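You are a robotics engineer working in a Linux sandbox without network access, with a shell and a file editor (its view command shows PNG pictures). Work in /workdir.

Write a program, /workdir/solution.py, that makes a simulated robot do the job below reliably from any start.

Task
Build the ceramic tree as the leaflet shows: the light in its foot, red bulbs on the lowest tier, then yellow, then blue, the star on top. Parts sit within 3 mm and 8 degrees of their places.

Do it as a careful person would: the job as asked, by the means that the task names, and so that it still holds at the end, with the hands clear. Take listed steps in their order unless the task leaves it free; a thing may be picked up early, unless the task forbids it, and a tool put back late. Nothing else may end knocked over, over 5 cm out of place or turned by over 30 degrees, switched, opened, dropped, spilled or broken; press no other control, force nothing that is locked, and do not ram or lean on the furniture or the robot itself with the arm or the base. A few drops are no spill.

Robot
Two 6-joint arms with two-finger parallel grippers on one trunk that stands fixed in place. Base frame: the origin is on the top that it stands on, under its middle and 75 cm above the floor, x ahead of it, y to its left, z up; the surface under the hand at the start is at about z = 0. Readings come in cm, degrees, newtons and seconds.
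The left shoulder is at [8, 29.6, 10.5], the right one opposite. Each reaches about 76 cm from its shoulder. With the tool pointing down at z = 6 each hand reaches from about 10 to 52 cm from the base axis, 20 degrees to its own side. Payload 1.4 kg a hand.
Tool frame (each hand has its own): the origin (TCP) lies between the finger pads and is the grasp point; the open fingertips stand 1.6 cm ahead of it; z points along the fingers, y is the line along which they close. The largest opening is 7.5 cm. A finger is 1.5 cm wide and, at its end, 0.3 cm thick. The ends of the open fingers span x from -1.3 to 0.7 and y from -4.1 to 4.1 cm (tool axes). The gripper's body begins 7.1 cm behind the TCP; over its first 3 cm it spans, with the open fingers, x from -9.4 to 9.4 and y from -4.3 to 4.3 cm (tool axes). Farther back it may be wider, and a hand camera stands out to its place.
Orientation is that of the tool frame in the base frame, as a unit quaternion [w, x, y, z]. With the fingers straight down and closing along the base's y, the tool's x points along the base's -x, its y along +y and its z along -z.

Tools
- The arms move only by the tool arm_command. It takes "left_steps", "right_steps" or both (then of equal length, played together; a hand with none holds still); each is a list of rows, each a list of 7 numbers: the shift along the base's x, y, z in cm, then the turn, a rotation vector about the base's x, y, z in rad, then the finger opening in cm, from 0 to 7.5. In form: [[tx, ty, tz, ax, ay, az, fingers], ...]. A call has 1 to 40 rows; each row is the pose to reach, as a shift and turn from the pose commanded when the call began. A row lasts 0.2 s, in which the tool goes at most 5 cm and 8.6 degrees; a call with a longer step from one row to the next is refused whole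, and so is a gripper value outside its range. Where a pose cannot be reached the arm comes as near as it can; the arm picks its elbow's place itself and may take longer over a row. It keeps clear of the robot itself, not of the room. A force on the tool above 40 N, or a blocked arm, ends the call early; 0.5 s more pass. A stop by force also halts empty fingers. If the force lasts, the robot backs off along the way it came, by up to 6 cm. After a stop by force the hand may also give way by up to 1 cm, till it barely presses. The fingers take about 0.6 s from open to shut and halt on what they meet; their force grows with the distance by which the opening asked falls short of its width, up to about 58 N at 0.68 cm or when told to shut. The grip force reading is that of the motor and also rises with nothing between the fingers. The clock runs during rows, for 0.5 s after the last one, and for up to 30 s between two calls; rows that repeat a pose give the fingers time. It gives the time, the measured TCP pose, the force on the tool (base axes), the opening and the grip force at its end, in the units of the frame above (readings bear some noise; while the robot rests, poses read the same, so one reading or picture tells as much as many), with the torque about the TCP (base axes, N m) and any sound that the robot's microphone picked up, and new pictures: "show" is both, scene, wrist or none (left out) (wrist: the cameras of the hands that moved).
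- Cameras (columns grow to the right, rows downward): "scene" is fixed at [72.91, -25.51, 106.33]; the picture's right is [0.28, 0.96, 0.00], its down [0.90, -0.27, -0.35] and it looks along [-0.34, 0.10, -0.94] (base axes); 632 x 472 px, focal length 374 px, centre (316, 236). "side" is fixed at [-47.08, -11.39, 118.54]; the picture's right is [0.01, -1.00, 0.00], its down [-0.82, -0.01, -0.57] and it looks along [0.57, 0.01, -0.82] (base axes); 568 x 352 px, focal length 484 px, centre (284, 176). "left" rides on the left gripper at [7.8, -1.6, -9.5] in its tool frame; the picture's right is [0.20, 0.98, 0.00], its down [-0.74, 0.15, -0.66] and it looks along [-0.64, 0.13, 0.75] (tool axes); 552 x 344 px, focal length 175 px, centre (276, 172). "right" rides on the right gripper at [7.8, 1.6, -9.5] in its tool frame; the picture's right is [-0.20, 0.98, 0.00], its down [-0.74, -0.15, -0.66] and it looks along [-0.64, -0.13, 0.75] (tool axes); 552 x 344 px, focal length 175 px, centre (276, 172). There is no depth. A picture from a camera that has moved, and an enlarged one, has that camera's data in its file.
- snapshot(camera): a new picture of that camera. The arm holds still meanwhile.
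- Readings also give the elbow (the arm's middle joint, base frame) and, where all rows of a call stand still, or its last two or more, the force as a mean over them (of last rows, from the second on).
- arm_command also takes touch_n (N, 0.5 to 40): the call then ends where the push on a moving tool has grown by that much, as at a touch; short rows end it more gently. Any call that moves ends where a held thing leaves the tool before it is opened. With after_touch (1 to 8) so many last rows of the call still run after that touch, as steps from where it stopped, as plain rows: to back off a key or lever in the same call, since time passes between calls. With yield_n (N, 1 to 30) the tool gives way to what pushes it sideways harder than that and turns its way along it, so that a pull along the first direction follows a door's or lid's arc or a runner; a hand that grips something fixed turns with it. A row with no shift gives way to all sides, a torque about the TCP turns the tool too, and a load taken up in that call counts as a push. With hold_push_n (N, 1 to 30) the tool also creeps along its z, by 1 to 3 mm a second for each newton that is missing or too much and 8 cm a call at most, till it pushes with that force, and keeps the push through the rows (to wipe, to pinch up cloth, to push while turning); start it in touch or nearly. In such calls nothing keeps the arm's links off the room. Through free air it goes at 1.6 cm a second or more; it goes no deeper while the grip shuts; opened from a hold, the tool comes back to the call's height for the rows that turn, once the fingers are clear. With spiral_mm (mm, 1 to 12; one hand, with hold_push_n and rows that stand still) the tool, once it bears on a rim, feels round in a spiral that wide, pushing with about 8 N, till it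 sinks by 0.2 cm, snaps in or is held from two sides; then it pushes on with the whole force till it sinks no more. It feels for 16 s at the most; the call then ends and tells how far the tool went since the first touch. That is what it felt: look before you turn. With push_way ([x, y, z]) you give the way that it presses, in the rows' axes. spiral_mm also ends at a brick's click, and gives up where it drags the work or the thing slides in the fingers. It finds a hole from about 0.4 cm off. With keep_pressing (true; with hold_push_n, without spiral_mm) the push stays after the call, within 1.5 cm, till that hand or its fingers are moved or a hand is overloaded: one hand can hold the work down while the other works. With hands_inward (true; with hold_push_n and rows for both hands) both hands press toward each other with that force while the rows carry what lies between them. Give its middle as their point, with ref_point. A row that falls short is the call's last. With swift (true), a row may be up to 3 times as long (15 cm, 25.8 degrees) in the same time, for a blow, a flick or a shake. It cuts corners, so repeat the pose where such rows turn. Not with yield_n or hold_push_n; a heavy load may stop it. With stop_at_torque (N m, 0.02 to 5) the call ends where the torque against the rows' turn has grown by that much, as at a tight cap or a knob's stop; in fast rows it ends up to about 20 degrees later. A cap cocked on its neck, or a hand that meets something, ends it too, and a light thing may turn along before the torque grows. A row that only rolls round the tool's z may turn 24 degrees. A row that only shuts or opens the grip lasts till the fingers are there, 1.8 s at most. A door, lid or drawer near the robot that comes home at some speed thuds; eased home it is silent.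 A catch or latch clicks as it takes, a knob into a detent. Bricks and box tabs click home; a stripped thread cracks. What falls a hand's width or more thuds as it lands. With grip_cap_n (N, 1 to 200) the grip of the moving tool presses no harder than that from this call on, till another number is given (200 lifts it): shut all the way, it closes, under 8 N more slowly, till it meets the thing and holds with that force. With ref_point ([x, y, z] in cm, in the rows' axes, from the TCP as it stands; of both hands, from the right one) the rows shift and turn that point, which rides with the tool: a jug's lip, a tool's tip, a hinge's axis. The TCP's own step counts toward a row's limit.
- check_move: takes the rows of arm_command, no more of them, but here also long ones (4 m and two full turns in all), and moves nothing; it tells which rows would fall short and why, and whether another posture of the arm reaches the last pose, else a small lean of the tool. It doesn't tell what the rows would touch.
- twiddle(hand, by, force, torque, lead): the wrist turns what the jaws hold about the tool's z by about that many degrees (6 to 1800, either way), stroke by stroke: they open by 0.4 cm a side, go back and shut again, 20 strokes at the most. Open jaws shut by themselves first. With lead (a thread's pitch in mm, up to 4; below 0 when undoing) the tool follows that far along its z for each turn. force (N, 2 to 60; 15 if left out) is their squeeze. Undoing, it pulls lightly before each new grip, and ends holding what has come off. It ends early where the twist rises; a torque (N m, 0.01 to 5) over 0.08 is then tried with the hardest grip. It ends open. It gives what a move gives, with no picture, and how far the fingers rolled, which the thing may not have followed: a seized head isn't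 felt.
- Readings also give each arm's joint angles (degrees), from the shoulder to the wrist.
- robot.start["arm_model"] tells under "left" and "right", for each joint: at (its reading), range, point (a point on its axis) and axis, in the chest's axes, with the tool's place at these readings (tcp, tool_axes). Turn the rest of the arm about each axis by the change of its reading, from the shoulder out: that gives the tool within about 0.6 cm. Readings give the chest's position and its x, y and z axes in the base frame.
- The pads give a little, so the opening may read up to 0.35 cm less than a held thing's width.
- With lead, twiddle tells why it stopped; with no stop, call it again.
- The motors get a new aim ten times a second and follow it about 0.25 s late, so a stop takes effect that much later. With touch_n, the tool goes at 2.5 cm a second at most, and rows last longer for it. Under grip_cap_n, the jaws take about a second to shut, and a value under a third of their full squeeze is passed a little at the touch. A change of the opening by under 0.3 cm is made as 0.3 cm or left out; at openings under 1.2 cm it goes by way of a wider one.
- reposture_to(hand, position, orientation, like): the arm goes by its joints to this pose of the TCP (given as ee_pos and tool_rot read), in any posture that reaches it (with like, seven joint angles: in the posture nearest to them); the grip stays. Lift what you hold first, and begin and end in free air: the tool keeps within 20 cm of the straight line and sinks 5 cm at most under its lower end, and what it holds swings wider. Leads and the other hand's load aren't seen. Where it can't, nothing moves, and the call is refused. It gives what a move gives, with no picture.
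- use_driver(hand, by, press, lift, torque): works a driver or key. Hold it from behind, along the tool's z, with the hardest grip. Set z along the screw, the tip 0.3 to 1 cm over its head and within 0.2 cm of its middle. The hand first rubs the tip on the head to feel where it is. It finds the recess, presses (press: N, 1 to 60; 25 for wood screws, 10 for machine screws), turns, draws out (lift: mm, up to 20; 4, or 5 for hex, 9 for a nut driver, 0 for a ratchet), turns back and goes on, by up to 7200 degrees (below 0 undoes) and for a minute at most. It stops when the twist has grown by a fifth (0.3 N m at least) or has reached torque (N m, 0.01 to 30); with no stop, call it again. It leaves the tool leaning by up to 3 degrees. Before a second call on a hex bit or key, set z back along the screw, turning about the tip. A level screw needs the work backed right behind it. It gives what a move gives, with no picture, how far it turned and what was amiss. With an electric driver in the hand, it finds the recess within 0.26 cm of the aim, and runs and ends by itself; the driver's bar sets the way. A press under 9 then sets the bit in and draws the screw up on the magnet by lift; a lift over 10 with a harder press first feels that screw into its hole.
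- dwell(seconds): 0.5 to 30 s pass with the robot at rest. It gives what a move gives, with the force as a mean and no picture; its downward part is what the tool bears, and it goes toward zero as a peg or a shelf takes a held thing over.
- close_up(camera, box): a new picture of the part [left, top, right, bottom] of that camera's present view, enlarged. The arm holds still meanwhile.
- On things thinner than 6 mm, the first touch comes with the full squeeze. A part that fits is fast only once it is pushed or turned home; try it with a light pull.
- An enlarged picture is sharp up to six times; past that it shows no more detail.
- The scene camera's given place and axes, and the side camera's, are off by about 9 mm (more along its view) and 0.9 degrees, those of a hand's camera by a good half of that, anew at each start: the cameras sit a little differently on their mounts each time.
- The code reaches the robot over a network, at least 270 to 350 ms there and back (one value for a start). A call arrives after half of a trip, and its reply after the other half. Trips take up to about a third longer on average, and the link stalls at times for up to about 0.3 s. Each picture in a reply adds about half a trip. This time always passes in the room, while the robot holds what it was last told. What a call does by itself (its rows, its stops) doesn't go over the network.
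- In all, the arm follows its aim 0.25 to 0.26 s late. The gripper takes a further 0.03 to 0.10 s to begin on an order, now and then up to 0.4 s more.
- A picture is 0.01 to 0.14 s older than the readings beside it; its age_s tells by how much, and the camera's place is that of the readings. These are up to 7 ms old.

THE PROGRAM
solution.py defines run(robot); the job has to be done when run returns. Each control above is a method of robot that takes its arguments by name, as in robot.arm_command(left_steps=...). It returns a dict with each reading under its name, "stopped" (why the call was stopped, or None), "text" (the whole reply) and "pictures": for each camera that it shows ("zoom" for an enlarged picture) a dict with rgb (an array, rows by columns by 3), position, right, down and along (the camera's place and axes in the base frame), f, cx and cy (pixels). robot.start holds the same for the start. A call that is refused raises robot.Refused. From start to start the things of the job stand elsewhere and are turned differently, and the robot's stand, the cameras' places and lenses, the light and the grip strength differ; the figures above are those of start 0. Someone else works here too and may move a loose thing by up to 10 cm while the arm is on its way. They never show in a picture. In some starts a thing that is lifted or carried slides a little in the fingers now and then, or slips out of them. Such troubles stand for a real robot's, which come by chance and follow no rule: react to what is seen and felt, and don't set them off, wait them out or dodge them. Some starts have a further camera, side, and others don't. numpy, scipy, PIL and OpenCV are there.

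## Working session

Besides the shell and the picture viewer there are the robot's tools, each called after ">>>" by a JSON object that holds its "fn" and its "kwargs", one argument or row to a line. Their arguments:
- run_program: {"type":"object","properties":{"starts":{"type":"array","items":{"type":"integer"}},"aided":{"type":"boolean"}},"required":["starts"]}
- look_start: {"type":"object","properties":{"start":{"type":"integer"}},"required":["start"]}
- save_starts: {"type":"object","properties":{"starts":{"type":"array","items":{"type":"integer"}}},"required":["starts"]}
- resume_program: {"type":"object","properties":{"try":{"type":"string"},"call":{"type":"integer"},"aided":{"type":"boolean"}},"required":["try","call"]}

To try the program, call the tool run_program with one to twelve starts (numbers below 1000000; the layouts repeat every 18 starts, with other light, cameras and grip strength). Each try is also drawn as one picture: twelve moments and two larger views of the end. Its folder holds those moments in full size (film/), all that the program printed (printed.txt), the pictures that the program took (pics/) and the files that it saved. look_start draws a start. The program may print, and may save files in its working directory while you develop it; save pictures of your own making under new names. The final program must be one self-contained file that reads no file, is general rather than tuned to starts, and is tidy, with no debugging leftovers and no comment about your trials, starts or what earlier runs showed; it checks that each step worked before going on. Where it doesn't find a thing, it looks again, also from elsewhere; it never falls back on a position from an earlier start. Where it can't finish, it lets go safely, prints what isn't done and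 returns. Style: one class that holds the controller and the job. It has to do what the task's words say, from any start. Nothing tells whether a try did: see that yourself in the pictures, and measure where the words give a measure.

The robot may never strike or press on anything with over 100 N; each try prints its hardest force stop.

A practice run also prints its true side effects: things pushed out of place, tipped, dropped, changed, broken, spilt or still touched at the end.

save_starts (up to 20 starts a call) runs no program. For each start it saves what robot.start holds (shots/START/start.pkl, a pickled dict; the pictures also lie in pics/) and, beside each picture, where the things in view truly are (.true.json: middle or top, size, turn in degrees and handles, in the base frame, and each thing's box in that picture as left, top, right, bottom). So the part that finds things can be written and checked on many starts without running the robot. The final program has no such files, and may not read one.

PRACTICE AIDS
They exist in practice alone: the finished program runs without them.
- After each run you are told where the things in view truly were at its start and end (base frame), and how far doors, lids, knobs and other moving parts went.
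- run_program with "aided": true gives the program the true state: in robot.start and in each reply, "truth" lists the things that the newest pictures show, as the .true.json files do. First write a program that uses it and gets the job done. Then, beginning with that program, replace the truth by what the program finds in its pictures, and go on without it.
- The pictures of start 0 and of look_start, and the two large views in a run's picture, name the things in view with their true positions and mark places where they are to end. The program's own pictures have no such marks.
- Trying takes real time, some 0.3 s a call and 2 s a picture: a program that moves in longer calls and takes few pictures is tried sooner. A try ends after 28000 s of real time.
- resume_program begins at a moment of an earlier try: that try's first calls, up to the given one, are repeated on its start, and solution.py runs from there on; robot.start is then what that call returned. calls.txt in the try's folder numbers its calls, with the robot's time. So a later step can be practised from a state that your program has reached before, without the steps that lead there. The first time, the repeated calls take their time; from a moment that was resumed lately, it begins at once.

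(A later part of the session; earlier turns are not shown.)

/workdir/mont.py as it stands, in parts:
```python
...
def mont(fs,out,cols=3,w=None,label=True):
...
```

View /workdir/tmp/m.png

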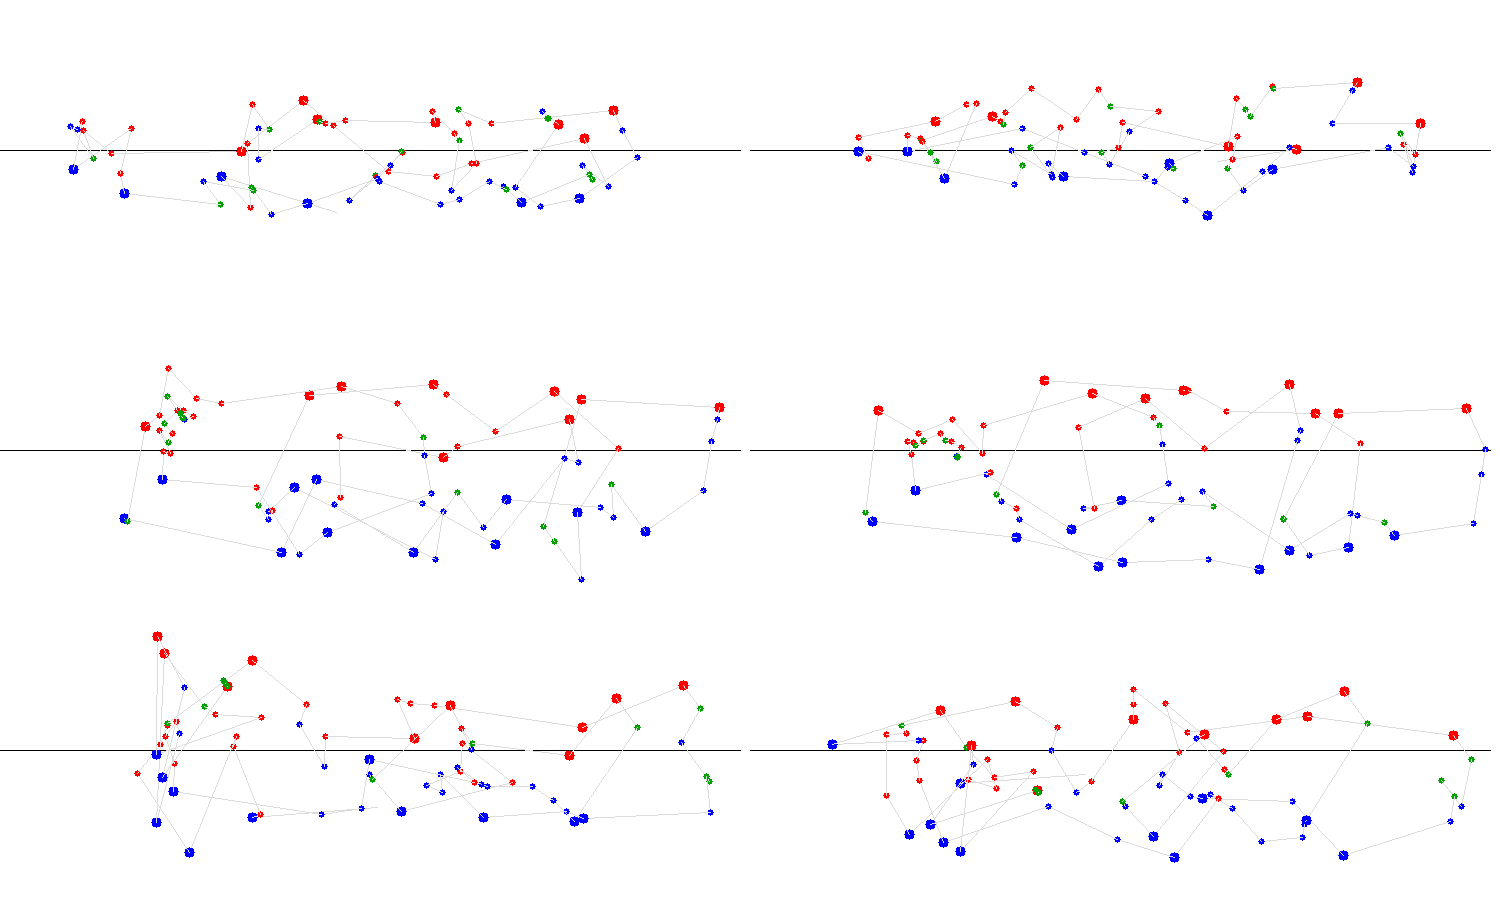

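```bash
cd /workdir; ls -la . dev runs; cat dev/kin.py; cat dev/base.py
```

```text
.:
total 44
drwxr-xr-x  8 agent agent 4096 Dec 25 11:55 .
drwxr-xr-x 22 root  root  4096 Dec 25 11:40 ..
drwxr-xr-x  3 agent agent 4096 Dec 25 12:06 dev
-rw-r--r--  1 agent agent  840 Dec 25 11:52 mont.py
drwxr-xr-x  2 agent agent 4096 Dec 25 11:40 pics
drwxr-xr-x  8 agent agent 4096 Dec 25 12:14 runs
drwxr-xr-x 36 agent agent 4096 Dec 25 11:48 shots
-rw-r--r--  1 agent agent 2144 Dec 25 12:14 solution.py
drwxr-xr-x  3 agent agent 4096 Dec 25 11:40 start0
drwxr-xr-x  2 agent agent 4096 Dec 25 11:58 tmp

dev:
total 188
drwxr-xr-x 3 agent agent   4096 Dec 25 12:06 .
drwxr-xr-x 8 agent agent   4096 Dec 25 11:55 ..
drwxr-xr-x 2 agent agent   4096 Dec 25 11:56 __pycache__
-rw-r--r-- 1 agent agent   2836 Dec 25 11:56 base.py
-rw-r--r-- 1 agent agent   2286 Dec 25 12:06 cal0.py
-rw-r--r-- 1 agent agent   1884 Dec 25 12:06 cal1.py
-rw-r--r-- 1 agent agent 155854 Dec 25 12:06 cal13.pkl
-rw-r--r-- 1 agent agent   3438 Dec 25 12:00 fit0.py
-rw-r--r-- 1 agent agent   3821 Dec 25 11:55 kin.py

runs:
total 32
drwxr-xr-x 8 agent agent 4096 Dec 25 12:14 .
drwxr-xr-x 8 agent agent 4096 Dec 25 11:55 ..
drwxr-xr-x 4 agent agent 4096 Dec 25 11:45 002_start14
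drwxr-xr-x 4 agent agent 4096 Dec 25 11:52 004_start16
drwxr-xr-x 4 agent agent 4096 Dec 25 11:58 005_start12
drwxr-xr-x 4 agent agent 4096 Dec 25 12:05 006_start13
drwxr-xr-x 4 agent agent 4096 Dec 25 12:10 007_start12
drwxr-xr-x 4 agent agent 4096 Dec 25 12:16 008_start31
import numpy as np
from scipy.spatial.transform import Rotation
np.set_printoptions(precision=2,suppress=True,linewidth=170)
BASE={'left':np.array([6.,30.,0.]),'right':np.array([6.,-30.,0.])}
L1,L2,BEND=26.4,np.hypot(24.5,6.),np.arctan2(6.,24.5)
LO={'right':np.radians([-148,-88,2,-88,-88,-118.]),'left':np.radians([-173,-88,2,-88,-88,-118.])}
HI={'right':np.radians([173,118,175,88,88,118.]),'left':np.radians([148,118,175,88,88,118.])}
def rv(v): return Rotation.from_rotvec(v).as_matrix()
def logR(R): return Rotation.from_matrix(R).as_rotvec()
def rz(a): c,s=np.cos(a),np.sin(a); return np.array([[c,-s,0],[s,c,0],[0,0,1.]])
def ry(a): c,s=np.cos(a),np.sin(a); return np.array([[c,0,s],[0,1.,0],[-s,0,c]])
def rx(a): c,s=np.cos(a),np.sin(a); return np.array([[1.,0,0],[0,c,-s],[0,s,c]])
def T(R,p): M=np.eye(4); M[:3,:3]=R; M[:3,3]=p; return M
def inv(M): return T(M[:3,:3].T,-M[:3,:3].T@M[:3,3])
def att(psi,th): return rz(psi)@ry(-th)@np.diag([-1.,1,-1])
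TOOL=np.array([[0,0,1.],[0,1,0],[-1,0,0]])
def chain(h,q):
    """joint points and axes"""
    R=rz(q[0]); n=R[:,1]
    p0=BASE[h]; p1=p0+R@[2,0,10.5]
    R=R@ry(q[1]); p2=p1+R@[0,0,L1]
    R=R@ry(q[2]-np.pi/2); p3=p2+R@[24.5,0,6]
    R=R@ry(q[3]); p4=p3+R@[7.4,0,0]; a4=-R[:,2]
    R=R@rz(-q[4]); a5=R[:,0]
    R=R@rx(q[5]); t=p4+R@[16.63,0,-4.4]
    return [p0,p1,p2,p3,p4,p4],[np.array([0,0,1.]),n,n,n,a4,a5],T(R@TOOL,t)
def fk(h,q): return chain(h,q)[2]
def ik(h,M):
    R=M[:3,:3]; w=M[:3,3]-4.4*R[:,0]-16.63*R[:,2]-BASE[h]
    q0=np.arctan2(w[1],w[0]); A=rz(-q0); w=A@w; Rl=A@R@TOOL.T
    z=Rl[:,0]; q4=-np.arcsin(np.clip(z[1],-1,1)); pitch=np.arctan2(-z[2],z[0])
    Rr=(ry(pitch)@rz(-q4)).T@Rl; q5=np.arctan2(Rr[2,1],Rr[1,1])
    a=w[0]-7.4*np.cos(pitch)-2; b=w[2]+7.4*np.sin(pitch)-10.5
    d=np.hypot(a,b)
    if d>L1+L2 or d<3: return None
    q1=np.arctan2(a,b)-np.arccos((L1**2+d*d-L2**2)/(2*L1*d))
    q2=np.pi-np.arccos((L1**2+L2**2-d*d)/(2*L1*L2))+BEND
    q3=(pitch-(q1+q2-np.pi/2)+np.pi)%(2*np.pi)-np.pi
    return np.array([q0,q1,q2,q3,q4,q5])
def margin(h,q): return -1 if q is None else np.degrees(min((q-LO[h]).min(),(HI[h]-q).min()))
def qread(h,r):
    a=np.radians(np.delete(r[h+'_joint angles'],2)); a[4]-=np.pi/2
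    if h=='left': a[[0,4,5]]*=-1
    return a
def pose(h,r):
    q=r[h+'_tool_rot']; return T(Rotation.from_quat(list(q[1:])+[q[0]]).as_matrix(),r[h+'_ee_pos'])
def camT(p): return T(np.array([p['right'],p['down'],p['along']]).T,p['position'])
def _cam(s):
    al=np.array([-0.644,-0.133*s,0.7535]); al/=np.linalg.norm(al); r=np.array([-0.2025*s,0.979,0]); r-=al*(al@r); r/=np.linalg.norm(r)
    return T(np.array([r,np.cross(al,r),al]).T,[7.85,1.63*s,-9.5])
CAM={'right':_cam(1),'left':_cam(-1)}
def proj(p,X):
    d=np.asarray(X,float)-p['position']; z=d@p['along']
    return np.stack([p['cx']+p['f']*(d@p['right'])/z, p['cy']+p['f']*(d@p['down'])/z],-1)
if __name__=='__main__':
    import pickle
    for i in (0,5):
        s=pickle.load(open(f'/workdir/shots/{i}/start.pkl','rb'))
        for h in BASE:
            q=qread(h,s); M=pose(h,s); print(np.degrees(q),np.degrees(ik(h,M)),fk(h,q)[:3,3]-M[:3,3])
    rng=np.random.default_rng(0); e=[]
    for k in range(1000):
        q=rng.uniform(LO['right'],HI['right']); q[1]=rng.uniform(-.3,1.5); q[2]=rng.uniform(.4,2.5); q[3]=abs(q[3]); q2=ik('right',fk('right',q)); e.append(np.abs(q-q2).max()<1e-6)
    print(np.mean(e))
    print('feasible tilt range for r,z (heading=azimuth)')
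    for z in (2,6,10,15,20,25,30):
        o=[]
        for r in (12,16,20,25,30,35,40,45,50,55,60,65,70,74):
            ok=[t for t in range(-60,100,2) if (q:=ik('right',T(att(0,np.radians(t)),BASE['right']+[r,0,z]))) is not None and margin('right',q)>3 and q[2]>np.radians(25)]
            o.append('%d:%s..%s'%(r,ok[0],ok[-1]) if ok else '%d:-'%r)
        print(z,' '.join(o))
import sys,pickle,time
from kin import *
class Dev:
    def __init__(s,robot):
        s.robot=robot; s.r=robot.start
        s.cmd={h:pose(h,s.r) for h in BASE}; s.w={h:s.r[h+'_grip_width'] for h in BASE}
        for h in BASE: s.w[h]=min(7.5,max(0,s.w[h]))
        s.log=[]
    def rows(s,h,poses,w=None,**k):
        if w is not None: s.w[h]=w
        for i in range(0,len(poses),40):
            C=s.cmd[h]
            rows=[[*map(float,P[:3,3]-C[:3,3]),*map(float,logR(P[:3,:3]@C[:3,:3].T)),float(s.w[h])] for P in poses[i:i+40]]
            s.r=s.robot.arm_command(**{h+'_steps':rows},**k); s.cmd[h]=poses[i:i+40][-1].copy()
            if s.r['stopped'] or 'out of reach' in s.r['text']: print('!!',s.r['stopped'],[l for l in s.r['text'].split('\n') if 'reach' in l])
        return s.r
    def line(s,h,M,step=4.,ang=7.5,w=None,**k):
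        C=s.cmd[h]; d=M[:3,3]-C[:3,3]; a=logR(M[:3,:3]@C[:3,:3].T)
        n=int(max(1,np.ceil(np.linalg.norm(d)/step),np.ceil(np.degrees(np.linalg.norm(a))/ang)))
        return s.rows(h,[T(rv(a*t)@C[:3,:3],C[:3,3]+d*t) for t in np.arange(1,n+1)/n],w,**k)
    def joint(s,h,M,w=None,**k):
        q0=ik(h,s.cmd[h]); q1=ik(h,M); n=1
        while True:
            P=[fk(h,q0+(q1-q0)*t) for t in np.arange(n+1)/n]
            if all(np.linalg.norm(a[:3,3]-b[:3,3])<4.5 and np.linalg.norm(logR(a[:3,:3]@b[:3,:3].T))<0.14 for a,b in zip(P,P[1:])): break
            n+=1
        return s.rows(h,P[1:],w,**k)
    def meas(s,h): return pose(h,s.r)
    def settle(s,h,M,n=2,tol=0.08):
        for i in range(n):
            A=s.meas(h); d=M[:3,3]-A[:3,3]; a=logR(M[:3,:3]@A[:3,:3].T)
            if np.linalg.norm(d)<tol and np.linalg.norm(a)<0.01: break
            s.line(h,T(rv(a)@s.cmd[h][:3,:3],s.cmd[h][:3,3]+d))
    def zoom(s,cam,X,half,tag='',p0=None):
        if p0 is None:
            C=s.meas(cam)@CAM[cam]; p0=dict(position=C[:3,3],right=C[:3,0],down=C[:3,1],along=C[:3,2],f=174.9,cx=276,cy=172); W,H=552,344
        else: H,W=p0['rgb'].shape[:2]
        c=proj(p0,X); hh=max(half*p0['f']/((X-p0['position'])@p0['along']),H/12); hw=hh*W/H
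        if hh>=H/2: z=s.robot.snapshot(camera=cam)['pictures'][cam]
        else:
            c=np.clip(c,[hw,hh],[W-hw,H-hh])
            z=s.robot.close_up(camera=cam,box=[int(c[0]-hw),int(c[1]-hh),int(c[0]+hw),int(c[1]+hh)])['pictures']['zoom']
        s.log.append(dict(tag=tag,cam=cam,pic=z,r={k:v for k,v in s.r.items() if k not in('pictures','text')},cmd={h:s.cmd[h].copy() for h in BASE}))
        return z
    def lookpose(s,h,X,psi,th,d,px=(276,95)):
        R=att(psi,th); ray=R@CAM[h][:3,:3]@np.array([(px[0]-276)/174.9,(px[1]-172)/174.9,1]); ray/=np.linalg.norm(ray)
        return T(R,X-d*ray-R@CAM[h][:3,3])
    def save(s): pickle.dump(s.log,open('log.pkl','wb'))
def azim(h,X): return np.arctan2(X[1]-BASE[h][1],X[0]-BASE[h][0])
```

View /workdir/start0/pics/000_scene.png

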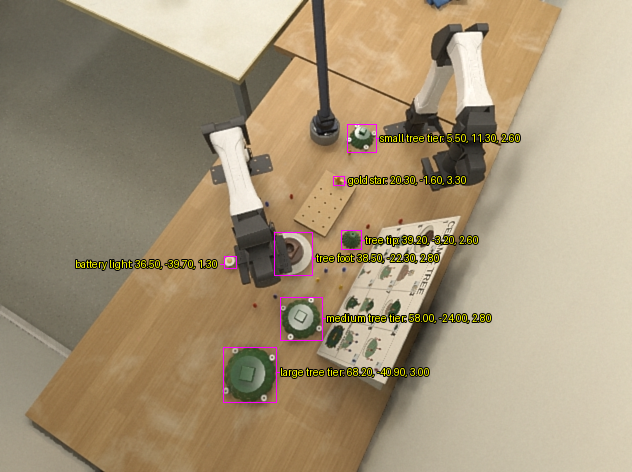

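```bash
cd /workdir; cat mont.py; cat dev/fit0.py; python3 - <<'E'
import pickle
for f in ['runs/005_start12/log.pkl','runs/008_start31/log.pkl']:
    L=pickle.load(open(f,'rb'))
    print(f,[(i,e['tag'],e['cam'],e['pic']['rgb'].shape,round(e['pic']['f'])) for i,e in enumerate(L)])
E
cat shots/12/pics/000_scene.true.json | head -c 3000; ls shots/12/pics
```

```text
import sys,cv2,numpy as np,glob
def mont(fs,out,cols=3,w=None,label=True):
    ims=[]
    for f in fs:
        i=cv2.imread(f) if isinstance(f,str) else f
        if w: i=cv2.resize(i,(w,int(i.shape[0]*w/i.shape[1])),interpolation=cv2.INTER_AREA if w<i.shape[1] else cv2.INTER_CUBIC)
        i=i.copy()
        if label and isinstance(f,str): cv2.putText(i,f.split('/')[-1][:-4],(3,14),0,0.5,(255,0,255),1)
        ims.append(i)
    W=max(i.shape[1] for i in ims)
    rows=[]
    for j in range(0,len(ims),cols):
        r=ims[j:j+cols]; H=max(i.shape[0] for i in r)
        o=np.zeros((H,W*cols,3),np.uint8)
        for k,i in enumerate(r): o[:i.shape[0],k*W:k*W+i.shape[1]]=i
        rows.append(o)
    cv2.imwrite(out,np.vstack(rows))
if __name__=='__main__':
    mont(sys.argv[3:],'tmp/m.png',int(sys.argv[1]),int(sys.argv[2]) or None)
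import pickle,cv2,sys
from kin import *
from scipy.optimize import least_squares
from scipy.ndimage import map_coordinates
def holes(pic):
    """dark blobs fully inside white"""
    rgb=pic['rgb'].astype(np.float32); B=rgb[...,2]; mx=rgb.max(2)
    white=((B>0.72*mx)&(B>140)).astype(np.uint8)
    cs,hi=cv2.findContours(white,cv2.RETR_CCOMP,cv2.CHAIN_APPROX_NONE); out=[]
    for c,h in zip(cs,hi[0] if hi is not None else []):
        if h[3]>=0 and len(c)>=8:
            e=cv2.fitEllipse(c); out.append((e[0][0]+.5,e[0][1]+.5,max(e[1])))
    return np.array(out).reshape(-1,3)
def P2(pic,X): return np.stack([pic['cx']+pic['f']*X[...,0]/X[...,2],pic['cy']+pic['f']*X[...,1]/X[...,2]],-1)
def app(M,X): return X@M[:3,:3].T+M[:3,3]
def circ(c,r,n=32):
    a=np.arange(n)*2*np.pi/n; N=np.stack([np.cos(a),np.sin(a),0*a],1)
    return np.asarray(c)+r*N,np.stack([-N[:,1],N[:,0],0*a],1),N
def search(pic,img,Tco,P,Tn,N,reach,sign):
    u=P2(pic,app(Tco,P)); t=P2(pic,app(Tco,P+.01*Tn))-u; o=P2(pic,app(Tco,P+.01*N))-u
    n=np.stack([t[:,1],-t[:,0]],1); n/=np.linalg.norm(n,axis=1)[:,None]; n*=np.sign((n*o).sum(1))[:,None]
    s=np.arange(-reach-1,reach+1.01,.5); q=u[:,None]+n[:,None]*s[None,:,None]
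    v=map_coordinates(img,[q[...,1]-.5,q[...,0]-.5],order=1,mode='nearest')
    g=(v[:,2:]-v[:,:-2]); g=np.abs(g) if sign==0 else sign*g
    k=np.clip(g[:,1:-1].argmax(1)+1,1,g.shape[1]-2); i=np.arange(len(k))
    a,b,c=g[i,k-1],g[i,k],g[i,k+1]; d=np.clip(.5*(a-c)/np.minimum(a-2*b+c,-1e-9),-.5,.5)
    off=s[k+1]+.5*d
    return u+n*off[:,None],n,b
def D6(x): return T(rv(x[:3]),x[3:6])
if __name__=='__main__':
    L=pickle.load(open('/workdir/runs/005_start12/log.pkl','rb'))
    for name,idx,pos,yaw,R0,ph in [('large',[1,3,7],(23.8,-37.6),54,7.3,45),('medium',[19,21,23],(43.9,-18.8),-89,5.8,0),('small',[29,31,33,35],(24.4,40.6),-54,4.6,45)]:
        O=T(rz(np.radians(yaw)),[*pos,0]); zs=1.9
        S=np.array([[R0*np.cos(a),R0*np.sin(a),zs] for a in np.radians(ph+90*np.arange(4))])
        for i in idx:
            pic=L[i]['pic']; C=camT(pic); Tco=inv(C)@O; H=holes(pic); u=P2(pic,app(Tco,S))
            best=None
            for a in H:
                for b in u:
                    d=np.linalg.norm(u[:,None]+a[:2]-b-H[None,:,:2],axis=2); sc=np.minimum(d.min(1),25).sum()
                    if best is None or sc<best[0]: best=(sc,d.argmin(1),d.min(1)<25)
            ok=best[2]; uv=H[best[1]][ok,:2]
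            x=least_squares(lambda x:np.r_[(P2(pic,app(Tco@D6(x),S[ok]))-uv).ravel(),x*.01],np.zeros(6)).x
            Tco=Tco@D6(x); img=cv2.GaussianBlur(pic['rgb'][...,2].astype(np.float32),(0,0),.6); par=np.array([.72,.3])
            for it,reach in enumerate((3,2,2)):
                def model(par): return [circ(c,r) for c in S[ok] for r in par]
                M=[search(pic,img,Tco,*m,reach,[-1,1][j%2]) for j,m in enumerate(model(par))]
                def res(x): return np.concatenate([((P2(pic,app(Tco@D6(x),m[0]))-q)*n).sum(1)*(g>8) for m,(q,n,g) in zip(model(x[6:]),M)])
                r=least_squares(res,np.r_[np.zeros(6),par],loss='cauchy',f_scale=.3); Tco=Tco@D6(r.x); par=r.x[6:]
            Ct=O@inv(Tco); h=L[i]['cam']; A=C@inv(CAM[h]); At=Ct@inv(CAM[h])
            print(name,i,ok.sum(),'ro,ri %.3f %.3f'%tuple(par),'rms %.2f'%np.median(np.abs(r.fun)),'cam dpos',Ct[:3,3]-C[:3,3],'tcp dpos',At[:3,3]-A[:3,3],'rot(tool)',np.degrees(logR(A[:3,:3].T@At[:3,:3])),'q',np.degrees(ik(h,A)).round())
runs/005_start12/log.pkl [(0, ('large tree tier', 'wide'), 'right', (344, 552, 3), 175), (1, ('large tree tier', 'zoom'), 'right', (344, 552, 3), 362), (2, ('large tree tier', 'wide'), 'right', (344, 552, 3), 175), (3, ('large tree tier', 'zoom'), 'right', (344, 552, 3), 401), (4, ('large tree tier', 'wide'), 'right', (344, 552, 3), 175), (5, ('large tree tier', 'zoom'), 'right', (344, 552, 3), 433), (6, ('large tree tier', 'wide'), 'right', (344, 552, 3), 175), (7, ('large tree tier', 'zoom'), 'right', (344, 552, 3), 399), (8, ('battery light', 'wide'), 'right', (344, 552, 3), 175), (9, ('battery light', 'zoom'), 'right', (344, 552, 3), 1049), (10, ('battery light', 'wide'), 'right', (344, 552, 3), 175), (11, ('battery light', 'zoom'), 'right', (344, 552, 3), 1049), (12, ('battery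 light', 'wide'), 'right', (344, 552, 3), 175), (13, ('battery light', 'zoom'), 'right', (344, 552, 3), 1049), (14, ('battery light', 'wide'), 'right', (344, 552, 3), 175), (15, ('battery light', 'zoom'), 'right', (344, 552, 3), 1049), (16, ('battery light', 'wide'), 'right', (344, 552, 3), 175), (17, ('battery light', 'zoom'), 'right', (344, 552, 3), 1049), (18, ('medium tree tier', 'wide'), 'right', (344, 552, 3), 175), (19, ('medium tree tier', 'zoom'), 'right', (344, 552, 3), 471), (20, ('medium tree tier', 'wide'), 'right', (344, 552, 3), 175), (21, ('medium tree tier', 'zoom'), 'right', (344, 552, 3), 511), (22, ('medium tree tier', 'wide'), 'right', (344, 552, 3), 175), (23, ('medium tree tier', 'zoom'), 'right', (344, 552, 3), 473), (24, ('tree foot', 'wide'), 'right', (344, 552, 3), 175), (25, ('tree foot', 'zoom'), 'right', (344, 552, 3), 478), (26, ('tree foot', 'wide'), 'right', (344, 552, 3), 175), (27, ('tree foot', 'zoom'), 'right', (344, 552, 3), 514), (28, ('small tree tier', 'wide'), 'left', (344, 552, 3), 175), (29, ('small tree tier', 'zoom'), 'left', (344, 552, 3), 585), (30, ('small tree tier', 'wide'), 'left', (344, 552, 3), 175), (31, ('small tree tier', 'zoom'), 'left', (344, 552, 3), 631), (32, ('small tree tier', 'wide'), 'left', (344, 552, 3), 175), (33, ('small tree tier', 'zoom'), 'left', (344, 552, 3), 578), (34, ('small tree tier', 'wide'), 'left', (344, 552, 3), 175), (35, ('small tree tier', 'zoom'), 'left', (344, 552, 3), 578), (36, ('[40.3, 11.5, 2.5]', 'wide'), 'left', (344, 552, 3), 175), (37, ('[40.3, 11.5, 2.5]', 'zoom'), 'left', (344, 552, 3), 734), (38, ('[40.3, 11.5, 2.5]', 'wide'), 'left', (344, 552, 3), 175), (39, ('[40.3, 11.5, 2.5]', 'zoom'), 'left', (344, 552, 3), 804), (40, ('[40.3, 11.5, 2.5]', 'wide'), 'left', (344, 552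, 3), 175), (41, ('[40.3, 11.5, 2.5]', 'zoom'), 'left', (344, 552, 3), 743), (42, ('[40.3, 11.5, 2.5]', 'wide'), 'left', (344, 552, 3), 175), (43, ('[40.3, 11.5, 2.5]', 'zoom'), 'left', (344, 552, 3), 731), (44, ('[29.5, 23.5, 3.3]', 'wide'), 'left', (344, 552, 3), 175), (45, ('[29.5, 23.5, 3.3]', 'zoom'), 'left', (344, 552, 3), 734), (46, ('[29.5, 23.5, 3.3]', 'wide'), 'left', (344, 552, 3), 175), (47, ('[29.5, 23.5, 3.3]', 'zoom'), 'left', (344, 552, 3), 731), (48, ('[29.5, 23.5, 3.3]', 'wide'), 'left', (344, 552, 3), 175), (49, ('[29.5, 23.5, 3.3]', 'zoom'), 'left', (344, 552, 3), 802), (50, ('[29.5, 23.5, 3.3]', 'wide'), 'left', (344, 552, 3), 175), (51, ('[29.5, 23.5, 3.3]', 'zoom'), 'left', (344, 552, 3), 734), (52, ('[29.5, 23.5, 3.3]', 'wide'), 'left', (344, 552, 3), 175), (53, ('[29.5, 23.5, 3.3]', 'zoom'), 'left', (344, 552, 3), 743)]
runs/008_start31/log.pkl [(0, ('finger', 7.5), 'left', (344, 552, 3), 523), (1, ('finger', 7.5), 'left', (344, 552, 3), 350), (2, ('finger', 4.99), 'left', (344, 552, 3), 523), (3, ('finger', 4.99), 'left', (344, 552, 3), 350), (4, ('finger', 2.5), 'left', (344, 552, 3), 523), (5, ('finger', 2.5), 'left', (344, 552, 3), 350), (6, ('finger', 1.2), 'left', (344, 552, 3), 523), (7, ('finger', 1.2), 'left', (344, 552, 3), 350), (8, ('finger', 7.5), 'right', (344, 552, 3), 523), (9, ('finger', 7.5), 'right', (344, 552, 3), 350), (10, ('finger', 4.99), 'right', (344, 552, 3), 523), (11, ('finger', 4.99), 'right', (344, 552, 3), 350), (12, ('finger', 2.5), 'right', (344, 552, 3), 523), (13, ('finger', 2.5), 'right', (344, 552, 3), 350), (14, ('finger', 1.2), 'right', (344, 552, 3), 523), (15, ('finger', 1.2), 'right', (344, 552, 3), 350), (16, ('tree foot',), 'right', (344, 552, 3), 421), (17, ('tree foot',), 'right', (344, 552, 3), 443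), (18, ('tree foot',), 'right', (344, 552, 3), 436), (19, ('tree foot',), 'right', (344, 552, 3), 514), (20, ('medium tree tier',), 'right', (344, 552, 3), 519), (21, ('medium tree tier',), 'right', (344, 552, 3), 545), (22, ('large tree tier',), 'right', (344, 552, 3), 476), (23, ('large tree tier',), 'right', (344, 552, 3), 539)]
{"time_s": 0.0, "things": [{"name": "tree foot", "centre": [37.7, -2.2, 2.8], "size": [13.2, 13.2, 5.6], "yaw": -97.0, "tilt": 0, "foot_top_z": [0.0, 5.6], "box": [355, 174, 420, 228]}, {"name": "battery light", "centre": [40.7, -35.6, 1.3], "size": [3.0, 3.0, 2.6], "yaw": -92.0, "tilt": 0, "foot_top_z": [0.0, 2.6], "box": [527, 283, 547, 303]}, {"name": "large tree tier", "centre": [23.8, -37.6, 3.0], "size": [13.6, 13.6, 6.0], "yaw": 54.0, "tilt": 0, "foot_top_z": [0.0, 6.0], "box": [448, 326, 536, 405]}, {"name": "red peg bulb", "centre": [20.3, -5.7, 1.9], "size": [1.2, 1.2, 3.7], "yaw": 82.0, "tilt": 0, "foot_top_z": [0.0, 3.7], "box": [337, 252, 344, 264]}, {"name": "red peg bulb", "centre": [18.4, 0.9, 1.9], "size": [1.2, 1.2, 3.7], "yaw": 91.0, "tilt": 0, "foot_top_z": [0.0, 3.7], "box": [306, 237, 312, 249]}, {"name": "red peg bulb", "centre": [11.5, -3.4, 1.9], "size": [1.2, 1.2, 3.7], "yaw": 87.0, "tilt": 0, "foot_top_z": [0.0, 3.7], "box": [294, 273, 301, 284]}, {"name": "red peg bulb", "centre": [11.0, -10.9, 1.9], "size": [1.2, 1.2, 3.7], "yaw": 54.0, "tilt": 0, "foot_top_z": [0.0, 3.7], "box": [322, 301, 328, 312]}, {"name": "medium tree tier", "centre": [43.9, -18.8, 2.8], "size": [13.1, 13.1, 5.6], "yaw": -89.0, "tilt": 0, "foot_top_z": [0.0, 5.6], "box": [443, 207, 458, 242]}, {"name": "yellow peg bulb", "centre": [23.3, 29.1, 1.9], "size": [1.2, 1.2, 3.7], "yaw": -152.0, "tilt": 0, "foot_top_z": [0.0, 3.7], "box": [232, 146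, 238, 158]}, {"name": "yellow peg bulb", "centre": [14.9, 2.9, 1.9], "size": [1.2, 1.2, 3.7], "yaw": 62.0, "tilt": 0, "foot_top_z": [0.0, 3.7], "box": [285, 242, 292, 253]}, {"name": "yellow peg bulb", "centre": [40.5, 17.2, 1.9], "size": [1.2, 1.2, 3.7], "yaw": -52.0, "tilt": 0, "foot_top_z": [0.0, 3.7], "box": [327, 134, 333, 146]}, {"name": "yellow peg bulb", "centre": [48.3, 22.3, 1.9], "size": [1.2, 1.2, 3.7], "yaw": 114.0, "tilt": 0, "foot_top_z": [0.0, 3.7], "box": [336, 105, 341, 117]}, {"name": "small tree tier", "centre": [24.4, 40.6, 2.6], "size": [8.2, 8.2, 5.2], "yaw": -54.0, "tilt": 0, "foot_top_z": [0.0, 5.2], "box": [190, 108, 227, 142]}, {"name": "blue peg bulb", "centre": [24.9, 20.9, 1.9], "size": [1.2, 1.2, 3.7], "yaw": -159.0, "tilt": 0, "foot_top_z": [0.0, 3.7], "box": [263, 162, 269, 174]}, {"name": "blue peg bulb", "centre": [23.7, -11.8, 1.9], "size": [1.2, 1.2, 3.7], "yaw": 168.0, "tilt": 0, "foot_top_z": [0.0, 3.7], "box": [373, 261, 380, 272]}, {"name": "blue peg bulb", "centre": [41.6, 40.3, 1.9], "size": [1.2, 1.2, 3.7], "yaw": 21.0, "tilt": 0, "foot_top_z": [0.0, 3.7], "box": [262, 80, 267, 93]}]}000_left.json
000_left.png
000_left.true.json
000_right.json
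000_right.png
000_right.true.json
000_scene.json
000_scene.png
000_scene.true.json
000_side.json
000_side.png
000_side.true.json
```

```bash
cd /workdir; python3 - <<'E'
import pickle
from mont import mont
L=pickle.load(open('runs/008_start31/log.pkl','rb'))
mont([e['pic']['rgb'][...,::-1] for e in L[8:16]]+[e['pic']['rgb'][...,::-1] for e in L[0:1]],'tmp/a.png',3,552)
mont([e['pic']['rgb'][...,::-1] for e in L[16:24]],'tmp/b.png',3,552)
E
```

```text
(no output)
```

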